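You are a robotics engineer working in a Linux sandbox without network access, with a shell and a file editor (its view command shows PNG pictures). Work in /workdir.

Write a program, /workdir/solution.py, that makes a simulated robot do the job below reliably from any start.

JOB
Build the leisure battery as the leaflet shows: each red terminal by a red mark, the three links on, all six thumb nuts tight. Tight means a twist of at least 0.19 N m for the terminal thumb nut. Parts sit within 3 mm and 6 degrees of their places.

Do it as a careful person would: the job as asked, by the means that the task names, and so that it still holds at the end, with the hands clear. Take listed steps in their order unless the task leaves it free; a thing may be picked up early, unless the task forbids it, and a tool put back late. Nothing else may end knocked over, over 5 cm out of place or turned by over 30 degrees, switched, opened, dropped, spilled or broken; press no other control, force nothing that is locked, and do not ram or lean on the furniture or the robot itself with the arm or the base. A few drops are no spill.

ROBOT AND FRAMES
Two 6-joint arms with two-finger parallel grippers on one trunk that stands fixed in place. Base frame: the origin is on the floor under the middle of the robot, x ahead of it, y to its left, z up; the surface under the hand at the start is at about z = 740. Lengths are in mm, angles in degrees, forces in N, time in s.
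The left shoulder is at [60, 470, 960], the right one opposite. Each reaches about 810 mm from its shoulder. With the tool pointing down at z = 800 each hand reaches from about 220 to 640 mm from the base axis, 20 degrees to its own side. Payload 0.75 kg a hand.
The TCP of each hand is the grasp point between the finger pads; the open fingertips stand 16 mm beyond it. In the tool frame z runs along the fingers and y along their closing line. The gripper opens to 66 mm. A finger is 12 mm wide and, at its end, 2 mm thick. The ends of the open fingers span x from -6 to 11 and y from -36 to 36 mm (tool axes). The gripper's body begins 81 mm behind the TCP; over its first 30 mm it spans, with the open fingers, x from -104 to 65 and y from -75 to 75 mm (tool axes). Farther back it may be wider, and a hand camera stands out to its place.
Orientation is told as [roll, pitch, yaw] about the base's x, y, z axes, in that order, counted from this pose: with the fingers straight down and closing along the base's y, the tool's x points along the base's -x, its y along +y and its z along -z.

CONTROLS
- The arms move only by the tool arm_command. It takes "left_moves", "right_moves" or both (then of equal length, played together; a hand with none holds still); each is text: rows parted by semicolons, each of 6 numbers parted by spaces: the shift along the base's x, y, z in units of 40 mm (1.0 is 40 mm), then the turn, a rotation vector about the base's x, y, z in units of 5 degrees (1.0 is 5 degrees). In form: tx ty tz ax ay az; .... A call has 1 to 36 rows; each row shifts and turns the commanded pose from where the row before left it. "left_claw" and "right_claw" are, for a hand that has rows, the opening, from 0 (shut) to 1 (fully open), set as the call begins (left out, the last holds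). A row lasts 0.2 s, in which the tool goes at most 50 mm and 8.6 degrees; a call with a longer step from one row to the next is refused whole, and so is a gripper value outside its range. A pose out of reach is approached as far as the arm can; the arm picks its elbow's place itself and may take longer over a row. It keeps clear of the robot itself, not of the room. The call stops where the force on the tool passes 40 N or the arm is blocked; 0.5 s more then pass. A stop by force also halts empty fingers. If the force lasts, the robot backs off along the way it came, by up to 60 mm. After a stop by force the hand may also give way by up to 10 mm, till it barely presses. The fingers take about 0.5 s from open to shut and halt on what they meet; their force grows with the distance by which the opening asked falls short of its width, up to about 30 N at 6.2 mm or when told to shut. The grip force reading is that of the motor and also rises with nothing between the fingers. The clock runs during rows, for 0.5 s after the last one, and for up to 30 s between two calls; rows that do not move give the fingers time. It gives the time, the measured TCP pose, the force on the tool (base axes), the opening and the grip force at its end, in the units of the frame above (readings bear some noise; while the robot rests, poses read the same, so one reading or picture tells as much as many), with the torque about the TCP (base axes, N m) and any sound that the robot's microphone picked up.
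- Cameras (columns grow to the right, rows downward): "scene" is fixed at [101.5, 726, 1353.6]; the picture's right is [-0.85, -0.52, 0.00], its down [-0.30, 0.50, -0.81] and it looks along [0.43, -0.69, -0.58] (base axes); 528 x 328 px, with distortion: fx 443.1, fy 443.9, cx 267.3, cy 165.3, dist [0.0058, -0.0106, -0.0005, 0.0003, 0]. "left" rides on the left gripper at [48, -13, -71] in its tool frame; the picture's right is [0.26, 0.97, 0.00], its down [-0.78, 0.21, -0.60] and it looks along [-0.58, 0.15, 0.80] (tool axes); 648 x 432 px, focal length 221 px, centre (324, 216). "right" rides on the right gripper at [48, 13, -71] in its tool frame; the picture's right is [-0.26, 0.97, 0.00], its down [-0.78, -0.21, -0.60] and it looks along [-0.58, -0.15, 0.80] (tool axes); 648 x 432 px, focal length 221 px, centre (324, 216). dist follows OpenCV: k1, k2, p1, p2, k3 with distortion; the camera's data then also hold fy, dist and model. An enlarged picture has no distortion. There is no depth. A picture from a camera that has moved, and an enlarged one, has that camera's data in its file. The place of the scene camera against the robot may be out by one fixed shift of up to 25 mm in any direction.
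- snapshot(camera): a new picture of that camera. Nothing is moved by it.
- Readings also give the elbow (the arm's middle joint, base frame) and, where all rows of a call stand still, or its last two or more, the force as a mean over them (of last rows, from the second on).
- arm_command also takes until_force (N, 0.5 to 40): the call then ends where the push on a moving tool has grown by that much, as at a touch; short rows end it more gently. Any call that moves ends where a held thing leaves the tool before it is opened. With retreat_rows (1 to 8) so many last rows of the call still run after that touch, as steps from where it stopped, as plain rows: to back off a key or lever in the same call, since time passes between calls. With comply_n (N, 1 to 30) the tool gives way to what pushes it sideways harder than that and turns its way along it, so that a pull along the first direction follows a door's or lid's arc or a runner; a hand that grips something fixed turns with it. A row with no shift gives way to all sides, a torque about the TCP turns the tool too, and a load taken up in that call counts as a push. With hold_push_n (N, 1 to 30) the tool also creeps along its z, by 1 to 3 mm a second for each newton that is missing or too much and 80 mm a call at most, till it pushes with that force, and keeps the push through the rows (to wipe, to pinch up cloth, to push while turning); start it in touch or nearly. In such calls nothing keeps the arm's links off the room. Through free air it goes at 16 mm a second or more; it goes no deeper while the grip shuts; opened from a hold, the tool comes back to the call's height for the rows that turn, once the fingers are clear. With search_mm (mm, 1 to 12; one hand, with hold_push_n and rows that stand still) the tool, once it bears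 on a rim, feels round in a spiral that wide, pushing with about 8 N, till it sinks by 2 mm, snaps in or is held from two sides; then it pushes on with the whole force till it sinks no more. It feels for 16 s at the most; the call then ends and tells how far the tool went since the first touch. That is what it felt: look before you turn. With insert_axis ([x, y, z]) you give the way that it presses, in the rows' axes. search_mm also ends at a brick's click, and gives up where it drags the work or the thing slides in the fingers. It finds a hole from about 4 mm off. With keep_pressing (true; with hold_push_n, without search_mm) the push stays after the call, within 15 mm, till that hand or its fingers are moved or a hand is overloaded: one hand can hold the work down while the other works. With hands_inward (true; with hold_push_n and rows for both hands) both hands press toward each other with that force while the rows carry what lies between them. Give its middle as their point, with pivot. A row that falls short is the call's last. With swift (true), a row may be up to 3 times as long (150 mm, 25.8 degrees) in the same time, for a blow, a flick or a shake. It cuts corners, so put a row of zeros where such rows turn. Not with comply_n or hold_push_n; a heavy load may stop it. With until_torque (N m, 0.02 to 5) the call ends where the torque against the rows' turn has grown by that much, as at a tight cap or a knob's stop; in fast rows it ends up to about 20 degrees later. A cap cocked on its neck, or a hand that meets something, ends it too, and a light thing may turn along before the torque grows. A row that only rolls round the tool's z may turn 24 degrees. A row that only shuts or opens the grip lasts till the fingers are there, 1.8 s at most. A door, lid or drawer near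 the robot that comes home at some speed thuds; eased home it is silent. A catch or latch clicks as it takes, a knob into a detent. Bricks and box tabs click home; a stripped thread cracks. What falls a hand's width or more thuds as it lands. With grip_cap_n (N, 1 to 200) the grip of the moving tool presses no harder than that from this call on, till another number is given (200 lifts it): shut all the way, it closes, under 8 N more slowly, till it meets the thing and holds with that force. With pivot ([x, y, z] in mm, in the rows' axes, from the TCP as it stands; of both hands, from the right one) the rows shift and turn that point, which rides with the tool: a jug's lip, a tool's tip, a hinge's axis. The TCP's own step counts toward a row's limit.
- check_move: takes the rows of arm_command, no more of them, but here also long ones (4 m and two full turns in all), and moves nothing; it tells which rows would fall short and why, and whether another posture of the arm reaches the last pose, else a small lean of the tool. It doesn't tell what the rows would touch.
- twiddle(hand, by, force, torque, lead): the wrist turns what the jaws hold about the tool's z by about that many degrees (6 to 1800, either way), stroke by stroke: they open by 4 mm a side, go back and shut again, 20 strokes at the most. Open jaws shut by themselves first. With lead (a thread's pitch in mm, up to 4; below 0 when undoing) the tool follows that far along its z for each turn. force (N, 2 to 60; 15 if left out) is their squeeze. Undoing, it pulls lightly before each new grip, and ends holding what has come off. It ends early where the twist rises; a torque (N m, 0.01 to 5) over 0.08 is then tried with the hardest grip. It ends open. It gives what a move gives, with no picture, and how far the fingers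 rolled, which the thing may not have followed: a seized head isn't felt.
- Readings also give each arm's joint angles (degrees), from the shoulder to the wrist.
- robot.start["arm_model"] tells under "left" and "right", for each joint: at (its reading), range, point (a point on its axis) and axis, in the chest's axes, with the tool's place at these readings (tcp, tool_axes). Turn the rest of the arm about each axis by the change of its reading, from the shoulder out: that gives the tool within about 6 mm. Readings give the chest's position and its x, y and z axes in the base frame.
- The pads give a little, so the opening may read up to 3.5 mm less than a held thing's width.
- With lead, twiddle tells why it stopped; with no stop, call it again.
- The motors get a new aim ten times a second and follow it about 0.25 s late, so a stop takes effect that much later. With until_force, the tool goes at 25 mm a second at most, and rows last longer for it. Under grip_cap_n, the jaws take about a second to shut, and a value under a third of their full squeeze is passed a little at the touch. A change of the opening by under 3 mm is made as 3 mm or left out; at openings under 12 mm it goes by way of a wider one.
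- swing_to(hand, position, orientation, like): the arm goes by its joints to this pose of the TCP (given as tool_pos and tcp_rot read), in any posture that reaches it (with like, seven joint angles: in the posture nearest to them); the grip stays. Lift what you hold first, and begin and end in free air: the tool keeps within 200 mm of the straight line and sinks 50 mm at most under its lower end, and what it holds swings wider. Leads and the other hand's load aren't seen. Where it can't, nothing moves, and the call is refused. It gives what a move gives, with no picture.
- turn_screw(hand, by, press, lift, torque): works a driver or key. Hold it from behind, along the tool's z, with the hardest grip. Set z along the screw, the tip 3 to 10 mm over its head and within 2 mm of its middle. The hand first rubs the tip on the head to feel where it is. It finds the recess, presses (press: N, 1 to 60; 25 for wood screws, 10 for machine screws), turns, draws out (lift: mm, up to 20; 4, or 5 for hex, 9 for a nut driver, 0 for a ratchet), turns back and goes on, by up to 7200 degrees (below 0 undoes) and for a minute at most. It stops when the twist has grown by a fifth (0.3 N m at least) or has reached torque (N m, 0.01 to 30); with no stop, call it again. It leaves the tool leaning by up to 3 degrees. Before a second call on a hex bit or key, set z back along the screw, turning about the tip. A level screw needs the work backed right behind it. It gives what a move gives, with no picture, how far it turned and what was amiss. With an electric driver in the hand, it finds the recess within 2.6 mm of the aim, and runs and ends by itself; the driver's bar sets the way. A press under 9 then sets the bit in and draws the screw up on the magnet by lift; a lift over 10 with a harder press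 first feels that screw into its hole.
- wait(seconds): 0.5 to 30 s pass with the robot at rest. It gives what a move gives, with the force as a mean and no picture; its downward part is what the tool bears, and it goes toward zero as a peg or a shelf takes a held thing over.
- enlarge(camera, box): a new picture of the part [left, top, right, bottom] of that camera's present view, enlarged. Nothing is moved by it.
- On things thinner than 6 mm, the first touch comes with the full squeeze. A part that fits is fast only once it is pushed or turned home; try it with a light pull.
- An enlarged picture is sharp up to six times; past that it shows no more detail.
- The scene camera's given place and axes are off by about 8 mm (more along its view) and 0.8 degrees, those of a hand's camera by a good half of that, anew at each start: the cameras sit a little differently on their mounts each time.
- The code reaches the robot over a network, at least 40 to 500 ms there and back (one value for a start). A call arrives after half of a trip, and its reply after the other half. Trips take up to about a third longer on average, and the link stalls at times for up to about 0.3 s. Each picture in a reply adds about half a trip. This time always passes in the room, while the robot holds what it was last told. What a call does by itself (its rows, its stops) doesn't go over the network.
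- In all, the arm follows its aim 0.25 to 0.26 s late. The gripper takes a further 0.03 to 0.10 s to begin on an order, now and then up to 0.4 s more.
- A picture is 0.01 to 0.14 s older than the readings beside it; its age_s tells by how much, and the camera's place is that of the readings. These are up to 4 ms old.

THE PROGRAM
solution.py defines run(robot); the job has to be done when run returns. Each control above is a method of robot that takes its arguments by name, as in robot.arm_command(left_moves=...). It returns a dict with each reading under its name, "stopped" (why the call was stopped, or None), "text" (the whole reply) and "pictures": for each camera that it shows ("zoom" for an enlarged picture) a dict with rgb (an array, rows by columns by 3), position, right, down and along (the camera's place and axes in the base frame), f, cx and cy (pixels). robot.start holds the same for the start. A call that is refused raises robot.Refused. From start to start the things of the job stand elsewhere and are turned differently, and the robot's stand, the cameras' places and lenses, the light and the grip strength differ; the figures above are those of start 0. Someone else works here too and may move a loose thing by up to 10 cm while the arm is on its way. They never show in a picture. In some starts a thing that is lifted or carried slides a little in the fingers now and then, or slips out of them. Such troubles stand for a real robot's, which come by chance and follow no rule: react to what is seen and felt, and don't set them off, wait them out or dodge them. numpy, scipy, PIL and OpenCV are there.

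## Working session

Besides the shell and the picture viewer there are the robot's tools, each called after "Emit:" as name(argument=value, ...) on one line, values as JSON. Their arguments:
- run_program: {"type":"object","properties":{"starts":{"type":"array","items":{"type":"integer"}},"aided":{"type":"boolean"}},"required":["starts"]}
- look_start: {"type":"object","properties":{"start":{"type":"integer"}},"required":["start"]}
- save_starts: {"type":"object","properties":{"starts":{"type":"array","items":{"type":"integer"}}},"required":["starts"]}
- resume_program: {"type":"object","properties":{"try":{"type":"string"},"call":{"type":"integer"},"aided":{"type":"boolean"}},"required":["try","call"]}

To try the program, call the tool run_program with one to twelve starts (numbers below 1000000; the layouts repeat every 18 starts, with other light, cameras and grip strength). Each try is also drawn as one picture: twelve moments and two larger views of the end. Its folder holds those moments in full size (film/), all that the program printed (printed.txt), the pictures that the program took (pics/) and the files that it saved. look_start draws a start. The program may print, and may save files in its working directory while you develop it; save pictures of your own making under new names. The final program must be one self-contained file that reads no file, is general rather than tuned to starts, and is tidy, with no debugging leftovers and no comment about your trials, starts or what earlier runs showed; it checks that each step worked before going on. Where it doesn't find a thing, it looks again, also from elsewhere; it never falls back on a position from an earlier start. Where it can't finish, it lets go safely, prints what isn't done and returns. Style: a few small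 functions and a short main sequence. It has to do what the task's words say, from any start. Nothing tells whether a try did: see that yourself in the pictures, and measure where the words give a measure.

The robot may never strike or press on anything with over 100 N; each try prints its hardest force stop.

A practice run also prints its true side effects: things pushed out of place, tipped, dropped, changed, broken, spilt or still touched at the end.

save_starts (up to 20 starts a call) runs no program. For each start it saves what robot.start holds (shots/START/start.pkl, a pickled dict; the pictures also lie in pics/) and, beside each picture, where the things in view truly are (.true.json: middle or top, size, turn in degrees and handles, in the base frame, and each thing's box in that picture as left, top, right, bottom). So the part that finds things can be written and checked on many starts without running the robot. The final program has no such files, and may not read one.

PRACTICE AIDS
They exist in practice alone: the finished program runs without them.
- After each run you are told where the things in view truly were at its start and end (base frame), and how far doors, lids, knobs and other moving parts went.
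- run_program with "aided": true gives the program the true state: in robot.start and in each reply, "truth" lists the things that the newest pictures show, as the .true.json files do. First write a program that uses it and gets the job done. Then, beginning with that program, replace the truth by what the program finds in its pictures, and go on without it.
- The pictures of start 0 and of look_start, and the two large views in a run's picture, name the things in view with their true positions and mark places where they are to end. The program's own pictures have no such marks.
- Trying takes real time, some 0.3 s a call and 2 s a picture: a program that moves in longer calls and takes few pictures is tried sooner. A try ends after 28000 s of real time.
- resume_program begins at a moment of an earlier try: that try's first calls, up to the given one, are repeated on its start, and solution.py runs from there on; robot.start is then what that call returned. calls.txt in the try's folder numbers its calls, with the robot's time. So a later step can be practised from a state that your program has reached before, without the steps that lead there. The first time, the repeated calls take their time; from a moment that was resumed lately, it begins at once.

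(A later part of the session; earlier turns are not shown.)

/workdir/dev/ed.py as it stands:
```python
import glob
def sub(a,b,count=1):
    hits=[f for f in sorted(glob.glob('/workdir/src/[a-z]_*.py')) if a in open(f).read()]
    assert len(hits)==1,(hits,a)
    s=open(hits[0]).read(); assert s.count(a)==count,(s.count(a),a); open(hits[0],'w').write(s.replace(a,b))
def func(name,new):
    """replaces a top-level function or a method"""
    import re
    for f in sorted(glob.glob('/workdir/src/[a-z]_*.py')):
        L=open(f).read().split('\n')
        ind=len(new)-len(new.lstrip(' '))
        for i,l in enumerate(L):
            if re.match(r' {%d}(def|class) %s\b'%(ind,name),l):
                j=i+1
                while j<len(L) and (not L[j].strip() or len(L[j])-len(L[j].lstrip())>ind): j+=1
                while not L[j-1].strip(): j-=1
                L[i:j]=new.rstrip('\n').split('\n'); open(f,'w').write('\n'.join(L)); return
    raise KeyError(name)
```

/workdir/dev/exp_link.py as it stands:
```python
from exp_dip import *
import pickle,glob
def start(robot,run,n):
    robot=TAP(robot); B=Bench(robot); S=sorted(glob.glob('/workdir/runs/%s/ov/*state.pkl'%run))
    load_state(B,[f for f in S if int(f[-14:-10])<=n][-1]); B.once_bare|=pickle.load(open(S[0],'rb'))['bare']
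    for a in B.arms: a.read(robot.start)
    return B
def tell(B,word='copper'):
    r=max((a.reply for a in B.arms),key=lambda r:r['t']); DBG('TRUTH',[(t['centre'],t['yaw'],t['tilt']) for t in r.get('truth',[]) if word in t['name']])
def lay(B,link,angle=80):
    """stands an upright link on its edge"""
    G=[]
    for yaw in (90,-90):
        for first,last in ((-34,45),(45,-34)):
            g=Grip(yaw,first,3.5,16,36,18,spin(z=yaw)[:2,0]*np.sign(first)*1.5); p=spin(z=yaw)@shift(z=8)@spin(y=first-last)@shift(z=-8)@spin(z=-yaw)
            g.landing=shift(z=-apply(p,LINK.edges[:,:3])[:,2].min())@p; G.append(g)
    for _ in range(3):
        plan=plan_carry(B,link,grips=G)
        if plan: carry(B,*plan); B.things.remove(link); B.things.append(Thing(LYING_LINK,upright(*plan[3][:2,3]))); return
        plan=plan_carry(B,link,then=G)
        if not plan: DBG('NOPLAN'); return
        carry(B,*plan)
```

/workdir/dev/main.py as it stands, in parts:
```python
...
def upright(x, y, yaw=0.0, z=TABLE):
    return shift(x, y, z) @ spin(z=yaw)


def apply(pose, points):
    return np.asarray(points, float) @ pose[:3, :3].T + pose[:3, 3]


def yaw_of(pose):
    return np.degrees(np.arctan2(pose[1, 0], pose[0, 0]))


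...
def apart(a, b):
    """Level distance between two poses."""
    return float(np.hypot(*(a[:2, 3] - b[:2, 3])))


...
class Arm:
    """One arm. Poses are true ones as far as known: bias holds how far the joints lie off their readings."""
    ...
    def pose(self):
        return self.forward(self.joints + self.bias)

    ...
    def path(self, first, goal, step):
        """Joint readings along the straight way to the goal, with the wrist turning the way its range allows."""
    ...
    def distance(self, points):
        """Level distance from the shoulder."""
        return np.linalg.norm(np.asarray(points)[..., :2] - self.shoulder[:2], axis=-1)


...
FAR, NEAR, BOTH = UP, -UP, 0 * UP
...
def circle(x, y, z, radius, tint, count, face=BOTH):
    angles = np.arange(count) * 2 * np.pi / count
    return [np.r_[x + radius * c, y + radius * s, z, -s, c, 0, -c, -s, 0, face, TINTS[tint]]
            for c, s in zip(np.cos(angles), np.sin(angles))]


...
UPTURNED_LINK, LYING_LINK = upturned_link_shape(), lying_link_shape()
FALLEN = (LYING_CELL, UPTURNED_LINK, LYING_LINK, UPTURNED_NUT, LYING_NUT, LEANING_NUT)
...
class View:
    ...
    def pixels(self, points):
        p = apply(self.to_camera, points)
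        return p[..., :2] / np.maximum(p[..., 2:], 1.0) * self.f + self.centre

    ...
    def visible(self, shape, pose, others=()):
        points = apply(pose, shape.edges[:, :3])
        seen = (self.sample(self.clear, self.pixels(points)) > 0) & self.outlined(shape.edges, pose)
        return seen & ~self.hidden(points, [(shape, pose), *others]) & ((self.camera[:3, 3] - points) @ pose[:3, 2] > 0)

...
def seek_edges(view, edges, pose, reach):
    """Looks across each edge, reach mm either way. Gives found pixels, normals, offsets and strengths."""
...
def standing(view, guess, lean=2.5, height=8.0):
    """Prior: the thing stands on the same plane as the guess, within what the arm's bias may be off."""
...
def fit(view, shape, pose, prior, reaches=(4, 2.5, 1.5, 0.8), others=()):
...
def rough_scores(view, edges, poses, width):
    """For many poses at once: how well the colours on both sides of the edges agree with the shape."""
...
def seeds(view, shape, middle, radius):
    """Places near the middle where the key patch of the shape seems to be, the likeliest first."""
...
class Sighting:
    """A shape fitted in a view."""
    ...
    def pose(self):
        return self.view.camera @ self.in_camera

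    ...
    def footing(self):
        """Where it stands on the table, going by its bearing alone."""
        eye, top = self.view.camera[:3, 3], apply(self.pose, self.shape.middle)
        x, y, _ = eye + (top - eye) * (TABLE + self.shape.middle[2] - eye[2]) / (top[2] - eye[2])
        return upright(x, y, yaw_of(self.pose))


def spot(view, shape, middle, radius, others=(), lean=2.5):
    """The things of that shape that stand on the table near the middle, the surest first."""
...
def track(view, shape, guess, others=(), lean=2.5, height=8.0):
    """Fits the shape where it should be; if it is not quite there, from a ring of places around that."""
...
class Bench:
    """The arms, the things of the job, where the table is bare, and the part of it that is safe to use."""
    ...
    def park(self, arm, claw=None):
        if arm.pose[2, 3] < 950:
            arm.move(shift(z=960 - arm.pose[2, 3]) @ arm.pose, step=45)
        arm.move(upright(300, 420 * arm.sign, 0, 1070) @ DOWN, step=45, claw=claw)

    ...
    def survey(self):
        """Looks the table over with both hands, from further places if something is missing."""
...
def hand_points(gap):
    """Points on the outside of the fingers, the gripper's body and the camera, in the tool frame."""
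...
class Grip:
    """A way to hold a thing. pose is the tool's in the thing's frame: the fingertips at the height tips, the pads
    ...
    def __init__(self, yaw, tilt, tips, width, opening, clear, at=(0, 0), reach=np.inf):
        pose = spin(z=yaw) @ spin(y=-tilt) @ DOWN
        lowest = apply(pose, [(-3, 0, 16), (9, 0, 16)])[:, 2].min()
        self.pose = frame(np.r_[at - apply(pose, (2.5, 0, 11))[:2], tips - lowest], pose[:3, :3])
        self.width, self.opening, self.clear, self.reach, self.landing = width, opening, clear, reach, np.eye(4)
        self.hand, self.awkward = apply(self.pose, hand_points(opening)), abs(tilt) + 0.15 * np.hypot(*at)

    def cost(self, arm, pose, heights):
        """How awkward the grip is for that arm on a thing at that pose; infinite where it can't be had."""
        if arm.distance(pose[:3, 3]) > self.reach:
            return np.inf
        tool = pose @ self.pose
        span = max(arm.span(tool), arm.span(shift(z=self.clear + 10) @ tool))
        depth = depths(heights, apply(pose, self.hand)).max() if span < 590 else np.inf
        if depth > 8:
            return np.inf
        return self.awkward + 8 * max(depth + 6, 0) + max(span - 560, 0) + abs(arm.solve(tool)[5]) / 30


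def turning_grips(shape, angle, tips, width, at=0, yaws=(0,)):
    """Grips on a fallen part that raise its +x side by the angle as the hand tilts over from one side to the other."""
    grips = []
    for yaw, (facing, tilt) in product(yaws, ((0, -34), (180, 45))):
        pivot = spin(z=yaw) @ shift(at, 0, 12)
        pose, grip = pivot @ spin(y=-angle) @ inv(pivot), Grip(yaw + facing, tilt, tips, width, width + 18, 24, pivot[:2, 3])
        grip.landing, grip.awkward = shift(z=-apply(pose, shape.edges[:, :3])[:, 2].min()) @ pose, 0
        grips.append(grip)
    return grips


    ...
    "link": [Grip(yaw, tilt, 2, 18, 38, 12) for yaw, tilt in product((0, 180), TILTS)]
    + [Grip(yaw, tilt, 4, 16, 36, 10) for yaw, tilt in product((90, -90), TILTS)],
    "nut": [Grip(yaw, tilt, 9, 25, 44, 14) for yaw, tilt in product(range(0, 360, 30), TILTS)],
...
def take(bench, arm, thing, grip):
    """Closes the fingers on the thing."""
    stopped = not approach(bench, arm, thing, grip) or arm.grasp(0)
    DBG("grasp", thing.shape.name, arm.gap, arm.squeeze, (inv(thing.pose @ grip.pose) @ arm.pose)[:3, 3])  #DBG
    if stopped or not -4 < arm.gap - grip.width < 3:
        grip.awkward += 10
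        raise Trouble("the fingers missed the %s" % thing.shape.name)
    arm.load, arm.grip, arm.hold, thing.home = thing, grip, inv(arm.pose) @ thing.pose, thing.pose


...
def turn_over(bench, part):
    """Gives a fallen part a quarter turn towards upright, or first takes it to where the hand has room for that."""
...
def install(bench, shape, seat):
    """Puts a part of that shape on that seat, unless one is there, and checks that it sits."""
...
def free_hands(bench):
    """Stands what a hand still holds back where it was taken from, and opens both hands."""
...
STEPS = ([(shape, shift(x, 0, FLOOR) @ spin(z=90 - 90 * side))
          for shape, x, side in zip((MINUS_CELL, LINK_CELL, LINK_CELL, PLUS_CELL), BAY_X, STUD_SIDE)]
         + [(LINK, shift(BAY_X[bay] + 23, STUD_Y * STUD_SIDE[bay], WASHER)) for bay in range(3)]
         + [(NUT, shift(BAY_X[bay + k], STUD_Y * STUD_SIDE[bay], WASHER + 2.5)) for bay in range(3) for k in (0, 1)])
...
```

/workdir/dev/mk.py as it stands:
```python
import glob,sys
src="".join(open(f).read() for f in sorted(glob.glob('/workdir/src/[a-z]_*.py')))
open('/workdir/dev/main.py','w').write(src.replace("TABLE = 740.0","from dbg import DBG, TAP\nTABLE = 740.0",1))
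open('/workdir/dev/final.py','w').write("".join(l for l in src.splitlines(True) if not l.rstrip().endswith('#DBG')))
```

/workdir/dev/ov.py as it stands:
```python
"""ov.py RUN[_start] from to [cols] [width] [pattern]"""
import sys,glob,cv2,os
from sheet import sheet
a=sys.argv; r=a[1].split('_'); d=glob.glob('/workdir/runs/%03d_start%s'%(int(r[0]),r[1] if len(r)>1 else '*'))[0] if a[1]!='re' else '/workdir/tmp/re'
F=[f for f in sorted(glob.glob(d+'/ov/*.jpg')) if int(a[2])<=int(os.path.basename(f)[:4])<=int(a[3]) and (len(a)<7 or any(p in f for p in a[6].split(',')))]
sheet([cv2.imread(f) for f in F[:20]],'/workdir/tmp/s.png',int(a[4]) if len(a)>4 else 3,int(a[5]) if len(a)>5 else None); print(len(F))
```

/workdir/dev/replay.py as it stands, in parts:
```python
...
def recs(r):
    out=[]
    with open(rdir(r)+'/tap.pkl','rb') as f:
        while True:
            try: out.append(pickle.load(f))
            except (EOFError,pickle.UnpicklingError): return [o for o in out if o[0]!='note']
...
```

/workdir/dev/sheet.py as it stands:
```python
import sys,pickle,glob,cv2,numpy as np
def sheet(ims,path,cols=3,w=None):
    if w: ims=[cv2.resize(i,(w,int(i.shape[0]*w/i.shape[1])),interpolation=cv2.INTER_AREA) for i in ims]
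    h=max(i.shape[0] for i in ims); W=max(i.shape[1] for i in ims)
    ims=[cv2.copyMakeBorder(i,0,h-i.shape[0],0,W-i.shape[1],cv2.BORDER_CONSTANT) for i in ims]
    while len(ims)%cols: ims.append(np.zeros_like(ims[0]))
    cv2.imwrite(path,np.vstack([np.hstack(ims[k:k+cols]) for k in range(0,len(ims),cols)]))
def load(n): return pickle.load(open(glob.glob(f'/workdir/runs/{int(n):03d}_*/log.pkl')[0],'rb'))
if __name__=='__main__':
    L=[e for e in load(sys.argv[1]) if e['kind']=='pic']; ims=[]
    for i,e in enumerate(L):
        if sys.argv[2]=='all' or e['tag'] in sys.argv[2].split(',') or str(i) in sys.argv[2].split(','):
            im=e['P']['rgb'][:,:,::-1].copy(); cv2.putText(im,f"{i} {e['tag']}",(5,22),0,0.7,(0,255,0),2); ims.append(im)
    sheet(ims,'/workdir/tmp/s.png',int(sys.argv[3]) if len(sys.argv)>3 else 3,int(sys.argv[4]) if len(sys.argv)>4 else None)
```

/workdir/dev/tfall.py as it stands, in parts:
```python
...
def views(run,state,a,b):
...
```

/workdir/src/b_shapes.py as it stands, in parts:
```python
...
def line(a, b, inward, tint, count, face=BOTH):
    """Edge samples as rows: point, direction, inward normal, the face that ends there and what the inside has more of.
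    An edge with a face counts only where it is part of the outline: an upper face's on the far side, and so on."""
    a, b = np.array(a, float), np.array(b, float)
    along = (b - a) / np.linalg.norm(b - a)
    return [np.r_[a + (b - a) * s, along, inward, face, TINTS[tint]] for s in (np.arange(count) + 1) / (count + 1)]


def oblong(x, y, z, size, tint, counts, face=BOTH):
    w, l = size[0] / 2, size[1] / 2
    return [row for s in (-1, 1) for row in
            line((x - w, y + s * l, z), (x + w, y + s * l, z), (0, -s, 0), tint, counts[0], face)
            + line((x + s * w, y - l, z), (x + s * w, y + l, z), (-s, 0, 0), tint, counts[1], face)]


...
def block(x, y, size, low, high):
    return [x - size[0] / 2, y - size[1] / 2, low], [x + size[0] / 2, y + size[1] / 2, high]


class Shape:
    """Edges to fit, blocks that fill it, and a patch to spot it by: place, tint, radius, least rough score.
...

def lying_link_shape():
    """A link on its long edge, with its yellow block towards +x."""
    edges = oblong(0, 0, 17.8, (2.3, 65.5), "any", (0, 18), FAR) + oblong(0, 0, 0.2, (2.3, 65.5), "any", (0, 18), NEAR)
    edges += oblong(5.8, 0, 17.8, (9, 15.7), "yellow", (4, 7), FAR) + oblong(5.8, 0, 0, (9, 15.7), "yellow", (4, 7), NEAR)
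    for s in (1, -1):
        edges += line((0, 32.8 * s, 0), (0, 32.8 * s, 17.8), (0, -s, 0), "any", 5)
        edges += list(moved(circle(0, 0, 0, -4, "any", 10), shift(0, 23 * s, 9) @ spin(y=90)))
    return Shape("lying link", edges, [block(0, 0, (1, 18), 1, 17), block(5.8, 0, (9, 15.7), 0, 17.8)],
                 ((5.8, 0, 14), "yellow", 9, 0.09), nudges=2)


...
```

View /workdir/tmp/s.png

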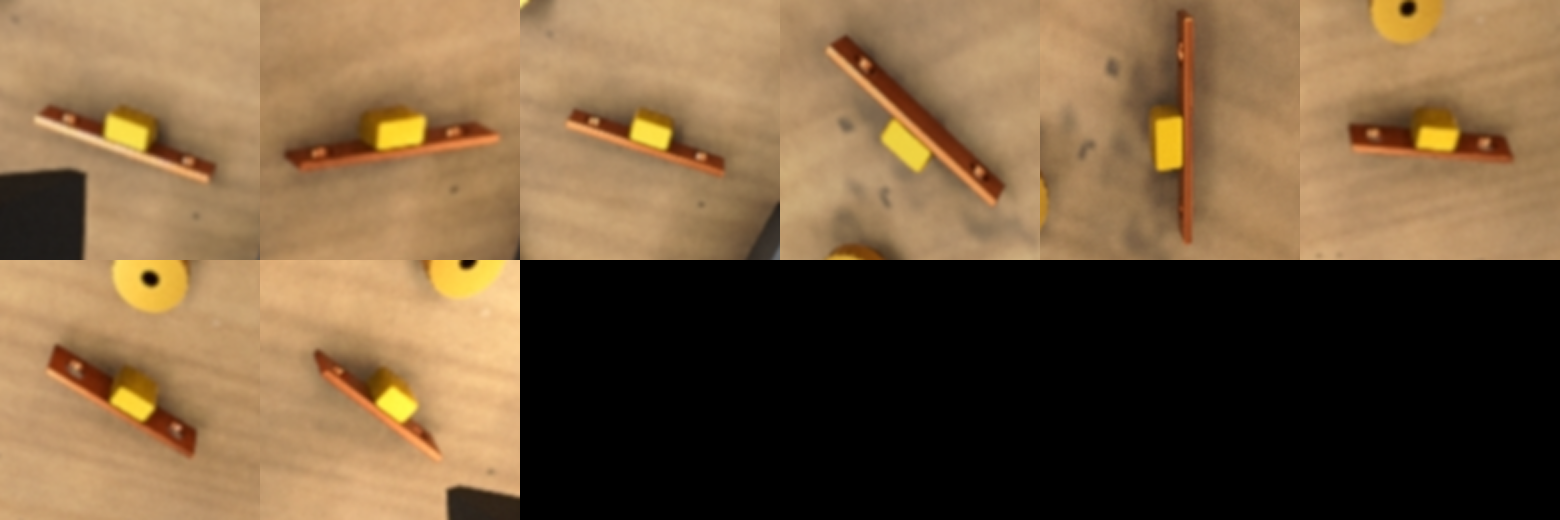

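View /workdir/tmp/s1.png

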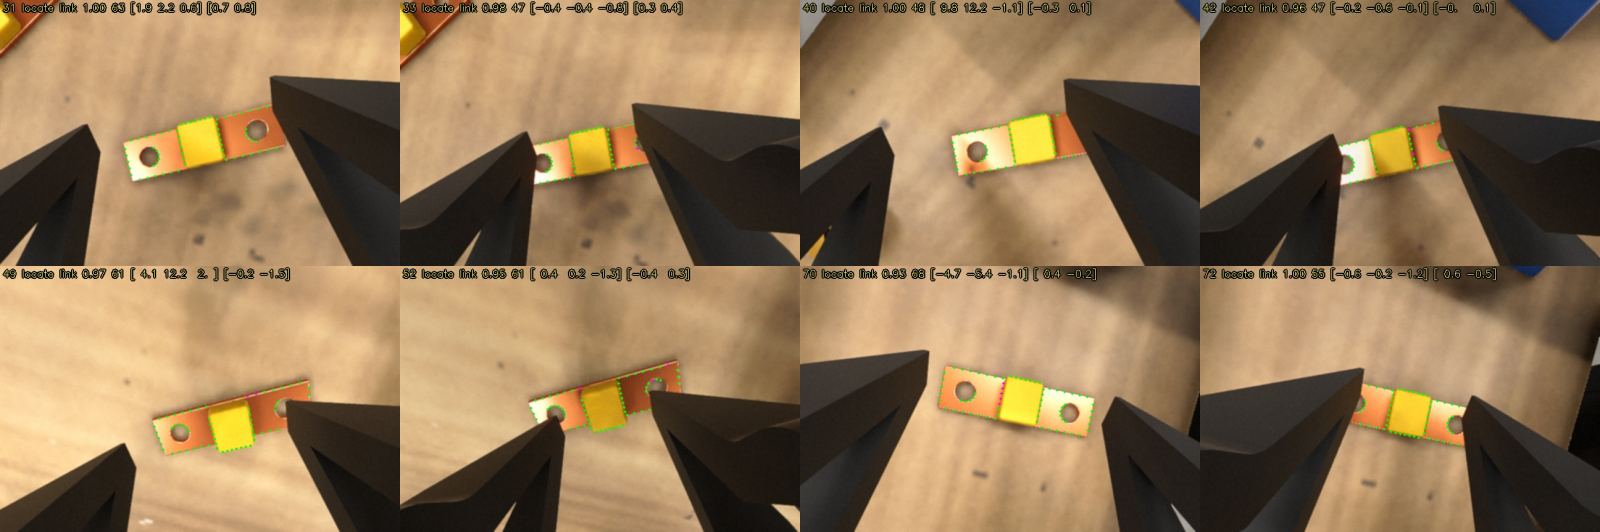

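```bash
cd /workdir; python3 - <<'E'
import sys; sys.path[:0]=['/workdir/dev']
from replay import *
from main import *
np.set_printoptions(precision=1,suppress=True,linewidth=200)
R=recs('46_8'); print(R[73][2]['text'][:600])
class Rb: start=R[73][2]
a=Arm(Rb,'left'); P=apply(a.pose,hand_points(36)); print(a.pose, a.joints); print(P[np.argsort(P[:,0])][:8]); print(P[(P[:,2]<880)][np.argsort(P[P[:,2]<880][:,0])][:6])
E
cat > tmp/t2.py <<'E'
import sys; sys.path[:0]=['/workdir/dev']
from tfall import *
import main
B,V,R=views('46_3','/workdir/runs/046_start3/ov/0028_state.pkl',80,150)
ims=[]; sh=LYING_LINK
for c,yaw in (((341,23),84),((396,-44),-154),((563,-108),-111)):
  for v in V:
    at=np.r_[c,749.]+(5,-1,0); p=v.pixels(at); d=np.linalg.norm(v.camera[:3,3]-at); r=int(55*v.f/d)
    if r<p[0]<v.rgb.shape[1]-r and r<p[1]<v.rgb.shape[0]-r and v.clear[int(p[1]),int(p[0])]:
        key=sh.key; sh.key=(*key[:3],0.04); S=spot(v,sh,at[:2],25); sh.key=key
        s=max((track(v,sh,upright(*at[:2],yaw+k)) for k in (90,-90)),key=lambda s:s.share)
        print(v.n,'%.0f'%v.f,'spot',['%.2f'%x.share for x in S],'track %.2f/%d'%(s.share,s.count),s.footing[:2,3],'%.0f'%yaw_of(s.pose),'rough %.3f'%rough_scores(v,sh.edges[::3],s.footing[None],1.8)[0],len(seeds(v,sh,at[:2],20)))
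        if v.f>300:
            k=260/(2*r); im=cv2.resize((v.rgb[int(p[1])-r:int(p[1])+r,int(p[0])-r:int(p[0])+r,::-1]*255).astype(np.uint8),(260,260),interpolation=cv2.INTER_CUBIC)
            E=sh.edges[v.visible(sh,s.pose)]; _,_,o,st=seek_edges(v,E,s.pose,1.8)
            for q,ok in zip((v.pixels(apply(s.pose,E[:,:3]))-(int(p[0])-r,int(p[1])-r)+.5)*k,(abs(o)<1.8)&(st>.03)): cv2.circle(im,tuple(int(x) for x in q),1,(0,255,0) if ok else (255,0,255),-1)
            ims.append(im)
sheet(ims[:18],'/workdir/tmp/s.png',4,390)
E
python3 tmp/t2.py
```

```text
t: 145.6
left_tool_pos: [247.3, 48.9, 778.2]
left_tcp_rot: [2.0, 33.2, 92.3]
left_contact_force: [-2.6, 3.2, 2.4]
left_wrist_torque: [0.03, -0.13, 0.0]
left_finger_gap: 36.0
left_gripper_force: 0.1
left_joint angles: [58.7, 28.9, 0.0, 117.1, 73.8, 17.9, 81.7]
left_elbow: [162.1, 301.9, 1194.0]
left hand out of reach, approached as far as the arm can: row 1 (row 1: the arm would meet the robot's body; short by 6.0 mm and 1.0 degrees)
right_tool_pos: [291.5, -425.8, 1074.0]
right_tcp_rot: [-2.4, 1.9, 0.7]
right_contact_force: [0.1, -0.4, -0.6]
right_wrist_torque: [-0.01, -0.05, -0.01]
right_fing
[[  0.   -1.   -0.  247.3]
 [ -0.8  -0.   -0.5  48.9]
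 [  0.5   0.   -0.8 778.2]
 [  0.    0.    0.    1. ]] [-58.6  28.8  27.2 -74.   18.  -81.6]
[[169.9 178.7 791.2]
 [170.3 197.3 819.6]
 [170.5 163.  801.5]
 [171.  181.6 829.9]
 [171.2 147.3 811.7]
 [171.6 165.9 840.2]
 [171.8 131.6 822. ]
 [172.2 150.2 850.5]]
[[169.9 178.7 791.2]
 [170.3 197.3 819.6]
 [170.5 163.  801.5]
 [171.  181.6 829.9]
 [171.2 147.3 811.7]
 [171.6 165.9 840.2]]
87 221 spot [] track 0.49/81 [350.3  21.1] -5 rough 0.074 1
90 221 spot [] track 0.54/83 [351.8  20.2] 175 rough 0.070 1
91 442 spot [] track 0.58/83 [350.5  20.7] 174 rough 0.126 1
100 221 spot [] track 0.66/74 [352.1  22.1] 173 rough 0.075 1
103 221 spot [] track 0.53/81 [349.6  21.4] 175 rough 0.088 1
104 442 spot [] track 0.58/81 [349.2  21.9] 174 rough 0.115 1
119 221 spot [] track 0.55/80 [349.7  20.8] 174 rough 0.095 1
120 442 spot [] track 0.49/78 [347.5  21.5] -4 rough 0.090 1
87 221 spot ['0.77'] track 0.78/77 [401.1 -44.1] -65 rough 0.127 1
100 221 spot [] track 0.61/79 [402.1 -41.9] -64 rough 0.108 1
119 221 spot [] track 0.48/48 [400.4 -46.7] -63 rough 0.075 1
122 221 spot [] track 0.59/78 [400.5 -40.7] -65 rough 0.104 1
123 442 spot [] track 0.70/77 [400.5 -40.3] -65 rough 0.124 1
125 221 spot [] track 0.63/76 [402.1 -41.5] -64 rough 0.137 1
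138 221 spot [] track 0.63/82 [399.1 -41.3] -63 rough 0.075 1
141 221 spot [] track 0.60/83 [400.9 -40.2] -65 rough 0.089 1
142 442 spot [] track 0.50/68 [401.5 -41.6] -64 rough 0.100 1
93 221 spot [] track 0.57/82 [ 572.6 -111.5] 158 rough 0.114 1
103 221 spot [] track 0.66/82 [ 570.4 -109.7] 159 rough 0.098 1
106 221 spot [] track 0.62/82 [ 572.5 -109.7] 159 rough 0.115 1
107 442 spot [] track 0.52/81 [ 570.9 -110.1] -21 rough 0.139 1
109 221 spot [] track 0.62/80 [ 574.7 -110.6] 159 rough 0.079 1
119 221 spot [] track 0.82/44 [ 573.4 -111.6] 165 rough 0.105 1
122 221 spot [] track 0.55/83 [ 572.6 -111.2] 161 rough 0.100 1
132 221 spot [] track 0.59/73 [ 574.7 -108.3] 161 rough 0.069 1
138 221 spot [] track 0.61/83 [ 570.  -108.5] 159 rough 0.106 1
141 221 spot [] track 0.63/82 [ 572.9 -109.6] 159 rough 0.131 1
142 442 spot [] track 0.51/83 [ 573.2 -110. ] 159 rough 0.151 1
144 221 spot [] track 0.45/80 [ 572.8 -110.1] 159 rough 0.071 1
145 442 spot [] track 0.40/81 [ 570.6 -113.2] -21 rough 0.068 1
```

View /workdir/tmp/s.png

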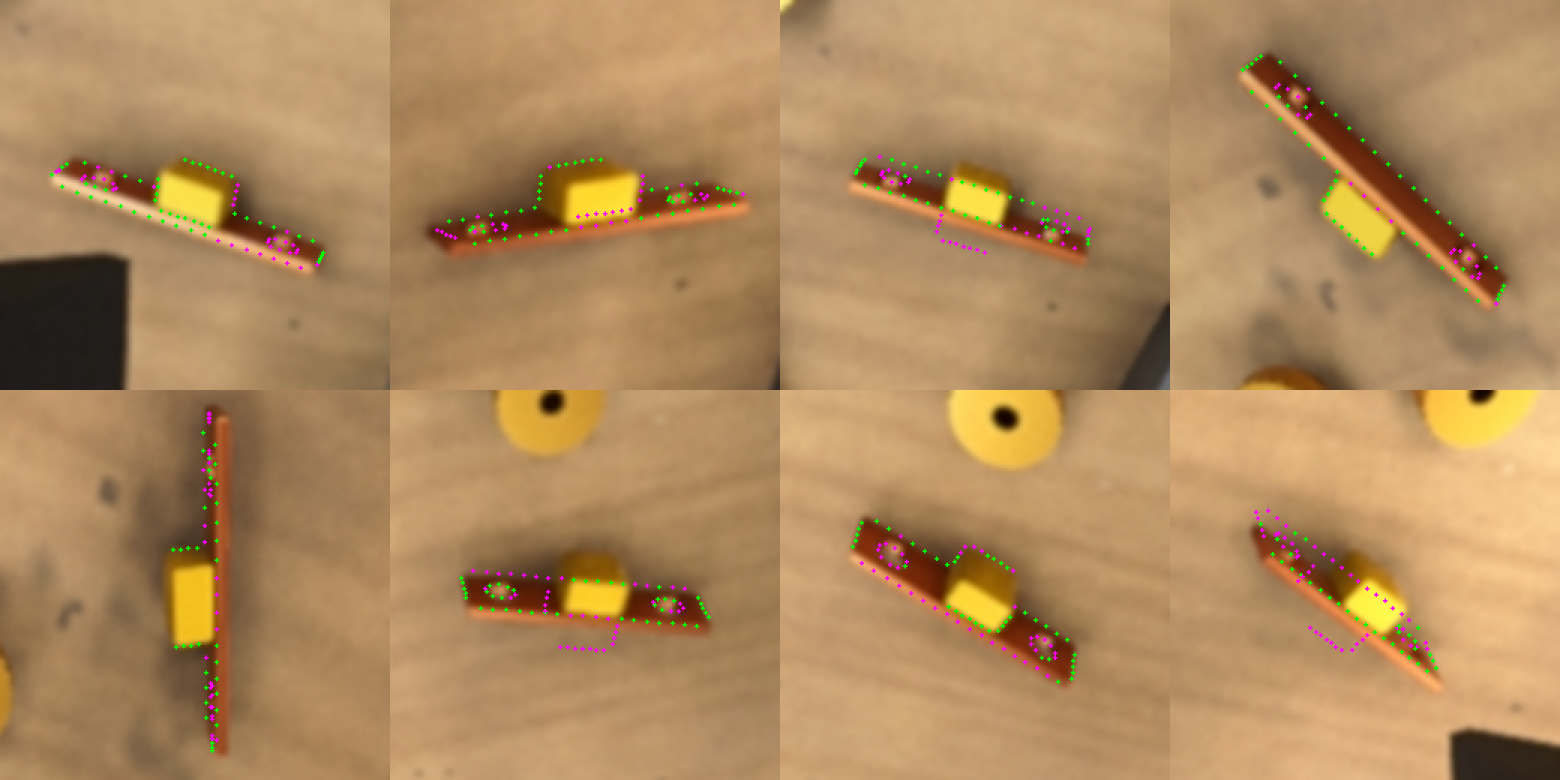

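```bash
cd /workdir/dev; cat > /tmp/e2.py <<'E'
import sys; sys.path[:0]=['/workdir/dev']
from ed import *
func('lying_link_shape','''def lying_link_shape():
    """A link on its long edge, with its yellow block towards +x."""
    edges = oblong(0, 0, 17.8, (2.4, 65.5), "red", (0, 20), FAR) + oblong(0, 0, 0.2, (2.4, 65.5), "red", (0, 20), NEAR)
    edges += oblong(5.8, 0, 17.8, (9, 15.7), "yellow", (5, 7))
    for s in (1, -1):
        edges += line((0, 32.8 * s, 0), (0, 32.8 * s, 17.8), (0, -s, 0), "red", 4)
    return Shape("lying link", edges, [block(0, 0, (1, 18), 1, 17), block(5.8, 0, (9, 15.7), 0, 17.8)],
                 ((5.8, 0, 16), "yellow", 9, 0.08), nudges=2)
''')
sub("[Grip(yaw, tilt, 4, 16, 36, 10) for","[Grip(yaw, tilt, 4, 16, 30, 10) for")
sub("""        self.hand, self.awkward = apply(self.pose, hand_points(opening)), abs(tilt) + 0.15 * np.hypot(*at)""",
"""        self.hand, self.awkward = apply(self.pose, hand_points(opening)), abs(tilt) + 0.15 * np.hypot(*at)
        self.missed = []""")
sub("""        if arm.distance(pose[:3, 3]) > self.reach:
""","""        misses = sum(apart(pose, place) < 20 for place in self.missed)
        if misses > 2 or arm.distance(pose[:3, 3]) > self.reach:
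""")
sub("return self.awkward + 8 * max(depth + 6, 0)","return self.awkward + 10 * misses + 8 * max(depth + 6, 0)")
sub("        grip.awkward += 10\n","        grip.missed.append(thing.pose)\n")
sub("width + 18, 24,","width + 16, 24,")
E
python3 /tmp/e2.py; cd ..; python3 dev/mk.py; python3 tmp/t2.py; sed -i 's/Grip(yaw,first,3.5,16,36,18/Grip(yaw,first,4,16,30,18/' dev/exp_link.py
```

```text
87 221 spot [] track 0.65/63 [353.5  18.7] 173 rough 0.069 1
90 221 spot [] track 0.40/67 [349.2  20.7] 171 rough 0.052 1
91 442 spot [] track 0.62/66 [350.2  21. ] 173 rough 0.086 1
100 221 spot [] track 0.56/62 [351.5  19.9] 175 rough 0.062 1
103 221 spot [] track 0.74/65 [351.4  20.8] 175 rough 0.074 1
104 442 spot [] track 0.74/65 [350.7  21. ] 175 rough 0.111 1
119 221 spot [] track 0.71/66 [352.1  20.7] 174 rough 0.074 1
120 442 spot [] track 0.73/66 [351.5  21. ] 174 rough 0.109 1
87 221 spot ['0.97'] track 0.96/72 [401.4 -44.9] -64 rough 0.102 1
100 221 spot [] track 0.59/63 [399.2 -42.6] -65 rough 0.053 1
119 221 spot [] track 0.72/58 [398.5 -41.5] -63 rough 0.089 1
122 221 spot ['0.79'] track 0.81/72 [400.6 -40.8] -65 rough 0.102 1
123 442 spot ['0.97'] track 0.97/72 [400.5 -40.6] -65 rough 0.129 1
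125 221 spot ['0.93'] track 0.93/72 [402.4 -41.8] -64 rough 0.121 1
138 221 spot ['0.85'] track 0.88/72 [398.5 -40.7] -63 rough 0.089 1
141 221 spot ['0.79'] track 0.79/66 [400.5 -39.9] -64 rough 0.105 1
142 442 spot [] track 0.53/72 [400.8 -39.3] 116 rough 0.056 1
93 221 spot [] track 0.55/66 [ 573.  -111.6] 159 rough 0.055 1
103 221 spot [] track 0.56/66 [ 571.1 -109.9] 160 rough 0.034 1
106 221 spot [] track 0.67/66 [ 573.7 -110.2] 159 rough 0.062 1
107 442 spot ['0.76'] track 0.76/66 [ 573.3 -110.2] 160 rough 0.105 1
109 221 spot [] track 0.51/63 [ 573.9 -110.9] 163 rough 0.059 1
119 221 spot [] track 0.77/35 [ 569.9 -111. ] 151 rough 0.040 1
122 221 spot [] track 0.50/66 [ 573.4 -111.5] 160 rough 0.038 1
132 221 spot [] track 0.46/61 [ 572.7 -112.1] 161 rough 0.032 1
138 221 spot [] track 0.69/67 [ 571.  -108.9] 160 rough 0.040 1
141 221 spot [] track 0.65/66 [ 573.5 -110.7] 157 rough 0.057 1
142 442 spot ['0.83'] track 0.83/66 [ 573.7 -110.2] 160 rough 0.103 1
144 221 spot [] track 0.64/64 [ 575.4 -111.6] 160 rough 0.068 1
145 442 spot [] track 0.73/64 [ 574.8 -111.1] 160 rough 0.109 1
```

View /workdir/tmp/s.png

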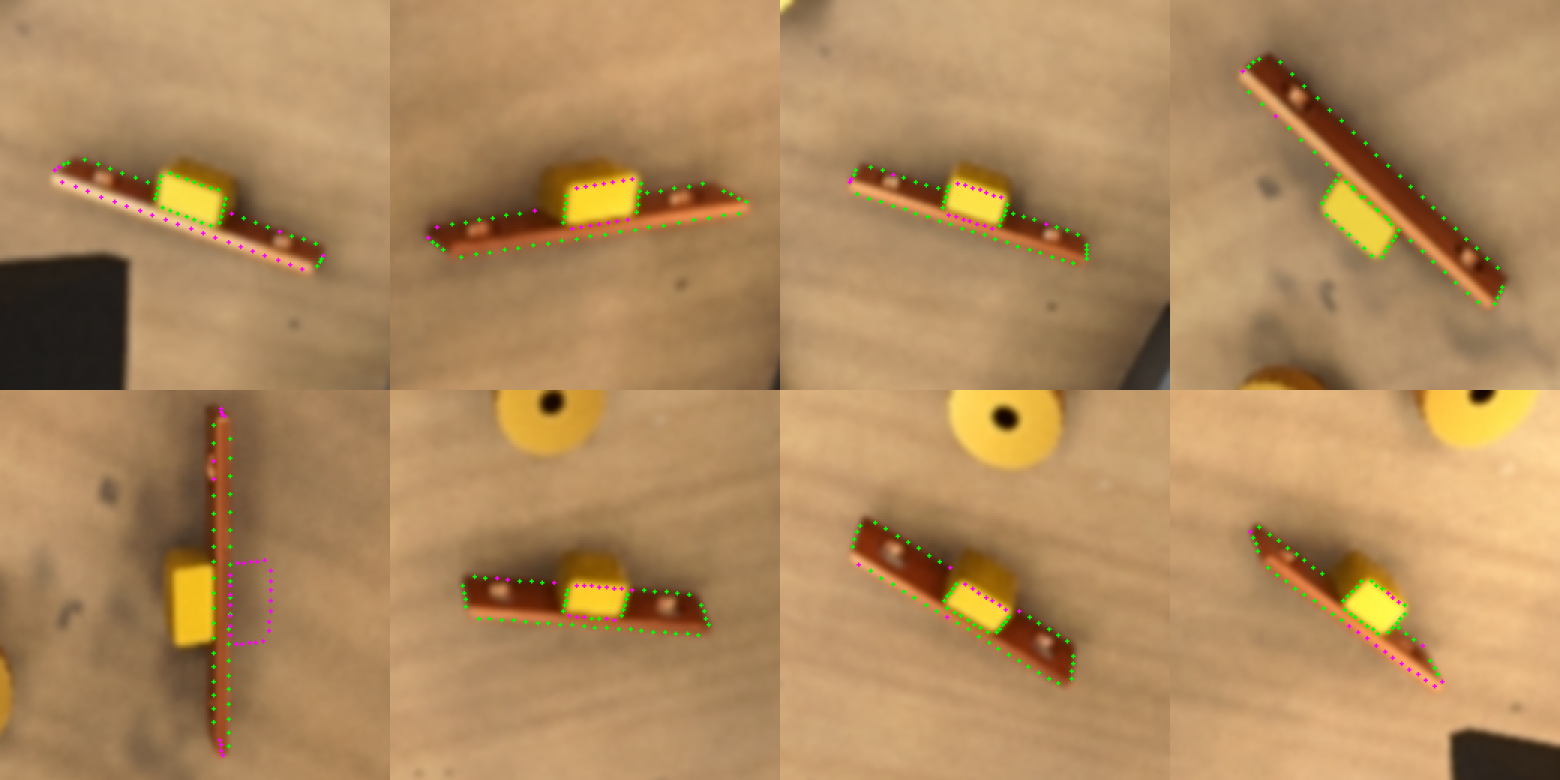

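```bash
cd /workdir; cat > tmp/t3.py <<'E'
import sys; sys.path[:0]=['/workdir/dev']
from tfall import *
B,V,R=views('46_3','/workdir/runs/046_start3/ov/0028_state.pkl',80,150)
def mk(x0,x1,zt,w,th,h,t1,t2,face):
    e=oblong(0,0,h,(th,65.5),t1,(0,20),FAR)+oblong(0,0,0.2,(th,65.5),t2,(0,20),NEAR)+oblong((x0+x1)/2,0,zt,(x1-x0,w),"yellow",(5,7),face)
    for s in (1,-1): e+=line((0,32.8*s,0),(0,32.8*s,h),(0,-s,0),t2,4)
    return Shape("lying link",e,[block(0,0,(1,18),1,17),block(5.8,0,(9,15),0,min(zt,17.8))],((5.8,0,16),"yellow",9,0.08),nudges=2)
T=[]
for c,yaw in (((351,21),174),((400.5,-41),-64),((573.5,-110.5),160)):
  for v in V:
    at=np.r_[c,749.]; p=v.pixels(at); d=np.linalg.norm(v.camera[:3,3]-at); r=int(55*v.f/d)
    if r<p[0]<v.rgb.shape[1]-r and r<p[1]<v.rgb.shape[0]-r and v.clear[int(p[1]),int(p[0])]: T.append((v,upright(*c,yaw)))
def ev(P,show=False):
    sh=mk(*P); S=[Sighting(v,sh,fit(v,sh,g,standing(v,g),(3,2,1.2,0.7))).share for v,g in T]
    if show: print(np.round(S,2).tolist())
    return np.mean(S)
P=[1.3,10.3,17.8,15.7,2.4,17.8,'red','red',BOTH]; best=ev(P,True); print(best)
for it in range(3):
    for i in range(6):
        for d in (0.8,-0.8,0.4,-0.4):
            Q=list(P); Q[i]=round(Q[i]+d,2); s=ev(Q)
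            if s>best+0.002: best,P=s,Q
    for i,opts in ((6,('red','any')),(7,('red','any','not light','not yellow'))):
        for o in opts:
            Q=list(P); Q[i]=o; s=ev(Q)
            if s>best+0.002: best,P=s,Q
    print(best,P)
ev(P,True)
E
python3 tmp/t3.py
```

```text
[0.65, 0.31, 0.61, 0.55, 0.74, 0.72, 0.71, 0.72, 0.9, 0.89, 0.96, 0.6, 0.72, 0.78, 0.97, 0.93, 0.85, 0.79, 0.52, 0.55, 0.58, 0.68, 0.76, 0.48, 0.66, 0.42, 0.46, 0.67, 0.59, 0.83, 0.62, 0.69]
0.6848912197419366
0.788526004724384 [1.7, 11.5, 17.0, 15.7, 2.4, 17.8, 'red', 'not light', array([0., 0., 0.])]
0.8006791774446426 [1.7, 11.5, 16.6, 16.1, 3.2, 17.4, 'red', 'not light', array([0., 0., 0.])]
0.8006791774446426 [1.7, 11.5, 16.6, 16.1, 3.2, 17.4, 'red', 'not light', array([0., 0., 0.])]
[0.83, 0.58, 0.66, 0.66, 0.83, 0.92, 0.74, 0.92, 0.62, 0.56, 1.0, 0.67, 0.77, 0.85, 0.96, 1.0, 0.92, 0.95, 0.82, 0.7, 0.73, 0.86, 1.0, 0.67, 0.82, 0.73, 0.62, 0.87, 0.82, 0.97, 0.8, 0.78]
```

```bash
cd /workdir/dev; cat > /tmp/e2.py <<'E'
import sys; sys.path[:0]=['/workdir/dev']
from ed import *
func('lying_link_shape','''def lying_link_shape():
    """A link on its long edge, with its yellow block towards +x."""
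    edges = oblong(0, 0, 17.6, (2.8, 65.5), "red", (0, 20), FAR) + oblong(6.6, 0, 16.7, (9.8, 16), "yellow", (5, 7))
    edges += oblong(0, 0, 0.2, (2.8, 65.5), "not light", (0, 20), NEAR)
    for s in (1, -1):
        edges += line((0, 32.8 * s, 0), (0, 32.8 * s, 17.6), (0, -s, 0), "not light", 4)
    return Shape("lying link", edges, [block(0, 0, (1, 18), 1, 17), block(5.8, 0, (9, 15), 0, 16.7)],
                 ((6.6, 0, 16), "yellow", 9, 0.09), nudges=2, plain=0.92)
''')
E
python3 /tmp/e2.py; cd ..; python3 dev/mk.py; python3 dev/tfall.py 46_3 runs/046_start3/ov/0028_state.pkl 80 150 link;  python3 dev/tfall.py 46_8 runs/046_start8/ov/0028_state.pkl 81 111 link; python3 dev/tfall.py 43_123 runs/043_start123/ov/0309_state.pkl 342 410 link
```

```text
link 5.9s; upturned link 6.9s; lying link 10.8s; 40
[400.5 -40.5] -65 lying link 1.00/72 | lying link 1.00/68 | lying link 1.00/66 | lying link 0.97/63 | lying link 1.00/52 | lying link 0.92/72
[ 573.3 -110. ] 160 lying link 1.00/66 | lying link 1.00/66 | lying link 0.88/64 | lying link 0.87/66
[351.4  21.1] 174 lying link 1.00/66 | lying link 1.00/65
[]
link 2.8s; upturned link 3.0s; lying link 5.1s; 16
[ 384.1 -179.3] 27 link 1.00/75 | link 0.98/61 | link 0.90/71 | link 0.89/71 | link 0.86/71
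[259.2  43.6] 4 link 0.97/71 | link 0.90/71 | link 0.89/71 | link 0.82/62 | link 0.81/72
[ 284.1 -149.3] 54 link 0.91/70 | link 0.89/71 | link 0.77/71
[]
link 8.2s; upturned link 6.9s; lying link 12.0s; 40
[ 509.1 -152.5] 84 link 1.00/72 | link 0.97/72 | link 0.92/72 | link 0.89/72 | link 0.83/70 | link 0.79/72
[322.3   0.7] 64 upturned link 0.92/72 | upturned link 0.90/72 | upturned link 0.88/72 | upturned link 0.95/44 | upturned link 0.85/54 | upturned link 0.78/54
[]
```

```bash
cd /workdir; cat > /tmp/e3.py <<'E'
import sys; sys.path[:0]=['/workdir/dev']
from ed import *
func('run','''def persist(bench, shape, seat):
    """Installs the part; after any trouble it frees the hands, looks at the table again and tries anew."""
    for attempt in range(7):
        try:
            if attempt or not bench.case:
                free_hands(bench)
                bench.survey()
            install(bench, shape, seat)
            DBG("DONE", shape.name, max(a.reply["t"] for a in bench.arms), save=bench)  #DBG
            return True
        except (Trouble, ValueError, bench.left.robot.Refused) as trouble:
            print("Looking again:", trouble)
            DBG("TROUBLE", shape.name, repr(trouble))  #DBG
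    return False


def run(robot):
    robot = TAP(robot)  #DBG
    bench, steps = Bench(robot), list(STEPS)
    while steps and persist(bench, *steps[0]):
        steps.pop(0)
    with suppress(Trouble, robot.Refused):
        free_hands(bench)
    for arm in bench.arms:
        bench.park(arm, 66)
    print("Not done: " + ", ".join(shape.name for shape, _ in steps) if steps else "The battery is built.")
''')
E
python3 /tmp/e3.py; python3 dev/mk.py; cat > solution.py <<'E'
import sys; sys.path[:0]=['/workdir/dev']
from exp_link import *
def run(robot):
    B=start(robot,'046_start3',28)
    for k in range(6):
        B.survey(); tell(B)
        F=[t for t in B.things if t.shape in FALLEN and t.shape.kind=='link']
        if not F: break
        for t in F:
            try: turn_over(B,t); tell(B)
            except Trouble as e: DBG('TROUBLE',e); free_hands(B)
E
sed -n 78,83p runs/046_start3/calls.txt
```

```text
78 129.9 s enlarge
79 131.5 s arm_command
80 133.0 s arm_command
81 135.1 s arm_command
82 136.7 s arm_command
83 137.8 s arm_command
```

Emit:
resume_program(try="046_start3", call=82, aided=true)

```text
start 3: the program ran to its end; ended at 547 s after 204 calls; force stops 0; side effects: none; picture: runs/047_start3/film.png
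truly, at the start (base frame, mm): cell case middle [446.0, 179.0, 764.0], turned -104.0 degrees; minus end cell middle [266.0, 216.0, 791.0], turned 9.0 degrees; link cell middle [394.0, 456.0, 789.0], turned -115.0 degrees; link cell middle [240.0, 325.0, 789.0], turned -180.0 degrees; plus end cell middle [479.0, 351.0, 791.0], turned -85.0 degrees; copper cell link middle [317.0, 8.0, 746.0], turned -6.0 degrees; copper cell link middle [388.0, -45.0, 746.0], turned -92.0 degrees; copper cell link middle [495.0, 8.0, 746.0], turned 162.0 degrees; terminal thumb nut middle [272.0, -111.0, 751.0], turned 47.0 degrees; terminal thumb nut middle [293.0, -40.0, 751.0], turned 46.0 degrees; terminal thumb nut middle [386.0, -194.0, 751.0], turned 77.0 degrees; terminal thumb nut middle [431.0, -91.0, 751.0], turned 22.0 degrees; terminal thumb nut middle [506.0, -111.0, 751.0], turned -11.0 degrees; terminal thumb nut middle [563.0, 4.0, 751.0], turned -59.0 degrees; large burner lid middle [330.0, -290.0, 747.0], turned -90.0 degrees; pan support middle [465.0, -340.0, 764.0], turned -95.0 degrees
truly, at the end (base frame, mm): cell case middle [446.0, 179.0, 764.0], turned -104.0 degrees; minus end cell middle [266.0, 216.0, 791.0], turned 9.0 degrees; link cell middle [394.0, 456.0, 789.0], turned -115.0 degrees; link cell middle [240.0, 325.0, 789.0], turned -180.0 degrees; plus end cell middle [479.0, 351.0, 791.0], turned -85.0 degrees; copper cell link middle [351.0, 20.0, 746.0], turned -98.0 degrees; copper cell link middle [406.0, -40.0, 746.0], turned -110.0 degrees; copper cell link middle [563.0, -108.0, 749.0], turned -111.0 degrees; terminal thumb nut middle [272.0, -111.0, 751.0], turned 47.0 degrees; terminal thumb nut middle [293.0, -40.0, 751.0],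 turned 46.0 degrees; terminal thumb nut middle [386.0, -194.0, 751.0], turned 77.0 degrees; terminal thumb nut middle [431.0, -91.0, 751.0], turned 22.0 degrees; terminal thumb nut middle [506.0, -111.0, 751.0], turned -11.0 degrees; terminal thumb nut middle [563.0, 4.0, 751.0], turned -59.0 degrees; small burner crown middle [316.0, -377.0, 750.0], turned -130.0 degrees; large burner lid middle [330.0, -290.0, 747.0], turned -90.0 degrees
```

```bash
cd /workdir; grep -v "reach" runs/047_start3/dbg.txt | sed 's/nut [-0-9 ]*; //g; s/[a-z]* cell [-0-9 ]*; //g' | cut -c1-200;  python3 dev/ov.py 47_3 0 400 4 400 locate,put
```

```text
29 survey 2 16 case 452 178 -104; lying link 351 21 175; lying link 573 -110 160; lying link 400 -41 -65; [ 0.1 -0.1 -0.2 -0.4 -1.7 -3.6] [ 0.   0.4 -0.7 -0.1 -1.8 -1.1]
29 TRUTH [([341.0, 23.0, 749.0], 84.0, 90), ([396.0, -44.0, 749.0], -154.0, 90), ([563.0, -108.0, 749.0], -111.0, 90)]
29 carry lying link right 0 [350.7  21.3] [368.6  22.1]
32 locate lying link 0.91 67 [1.6 0.  0.6] [1.  0.1]
34 locate lying link 0.76 67 [-0.1  0.  -0.6] [ 0.7 -0. ]
36 grasp lying link 14.90 25.70 [-0.5  1.4  0.9]
40 put 0.57 40 [ 2.6 -0.9 -0.2] 78.89
44 TRUTH [([351.0, 20.0, 746.0], -98.0, 0), ([396.0, -44.0, 749.0], -154.0, 90), ([563.0, -108.0, 749.0], -111.0, 90)]
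44 carry lying link right 0 [ 573.3 -110.4] [594.8 -99.3]
47 locate lying link 0.91 67 [10.1  3.2 -0.1] [-0.4  0.4]
50 locate lying link 0.65 67 [-0.7 -0.   0.2] [ 0.6 -0.3]
50 TROUBLE the lying link is not where it was
51 carry lying link right 0 [400.1 -40.6] [415.5 -43. ]
55 locate lying link 0.99 67 [ 8.8 -4.3 -7.2] [-1.9  2. ]
57 locate lying link 0.88 67 [-0.  -0.4  0.2] [-0.5  0.6]
59 grasp lying link 14.90 25.60 [-0.1 -1.1 -0.1]
63 put 0.57 36 [ 2.1  1.4 -0.5] 79.25
67 TRUTH [([351.0, 20.0, 746.0], -98.0, 0), ([406.0, -40.0, 746.0], -110.0, 0), ([563.0, -108.0, 749.0], -111.0, 90)]
96 survey 3 16 case 450 178 -104; link 410 -41 70; link 357 19 83; lying link 573 -110 160; [ 0.1 -0.1 -0.2 -0.4 -1.7 -3.6] [ 0.   0.4 -0.7 -0.1 -1.8 -1.1]
96 TRUTH [([351.0, 20.0, 746.0], -98.0, 0), ([406.0, -40.0, 746.0], -110.0, 0), ([563.0, -108.0, 749.0], -111.0, 90)]
96 carry lying link right 0 [ 572.8 -110. ] [594.8 -99.3]
99 locate lying link 0.91 67 [ 2.2 -0.5 -0.1] [ 0.9 -0.3]
101 locate lying link 0.55 67 [-0.5 -0.1 -0.2] [ 0.8 -0.4]
101 TROUBLE the lying link is not where it was
131 survey 4 16 case 452 177 -104; link 411 -41 71; link 356 19 83; lying link 573 -110 160; [ 0.1 -0.1 -0.2 -0.4 -1.7 -3.6] [ 0.   0.4 -0.7 -0.1 -1.8 -1.1]
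131 TRUTH [([351.0, 20.0, 746.0], -98.0, 0), ([406.0, -40.0, 746.0], -110.0, 0), ([563.0, -108.0, 749.0], -111.0, 90)]
131 carry lying link right 0 [ 572.7 -110.3] [594.7 -99.3]
134 locate lying link 0.92 67 [ 2.4 -0.5 -0.3] [ 0.8 -0.2]
136 locate lying link 0.52 67 [-0.5  0.   0. ] [ 1.  -0.3]
136 TROUBLE the lying link is not where it was
204 survey 5 40 case 452 177 -104; link 357 18 82; link 412 -42 70; [ 0.1 -0.1 -0.2 -0.4 -1.7 -3.6] [ 0.   0.4 -0.7 -0.1 -1.8 -1.1]
204 TRUTH [([351.0, 20.0, 746.0], -98.0, 0), ([406.0, -40.0, 746.0], -110.0, 0), ([563.0, -108.0, 749.0], -111.0, 90)]
12
```

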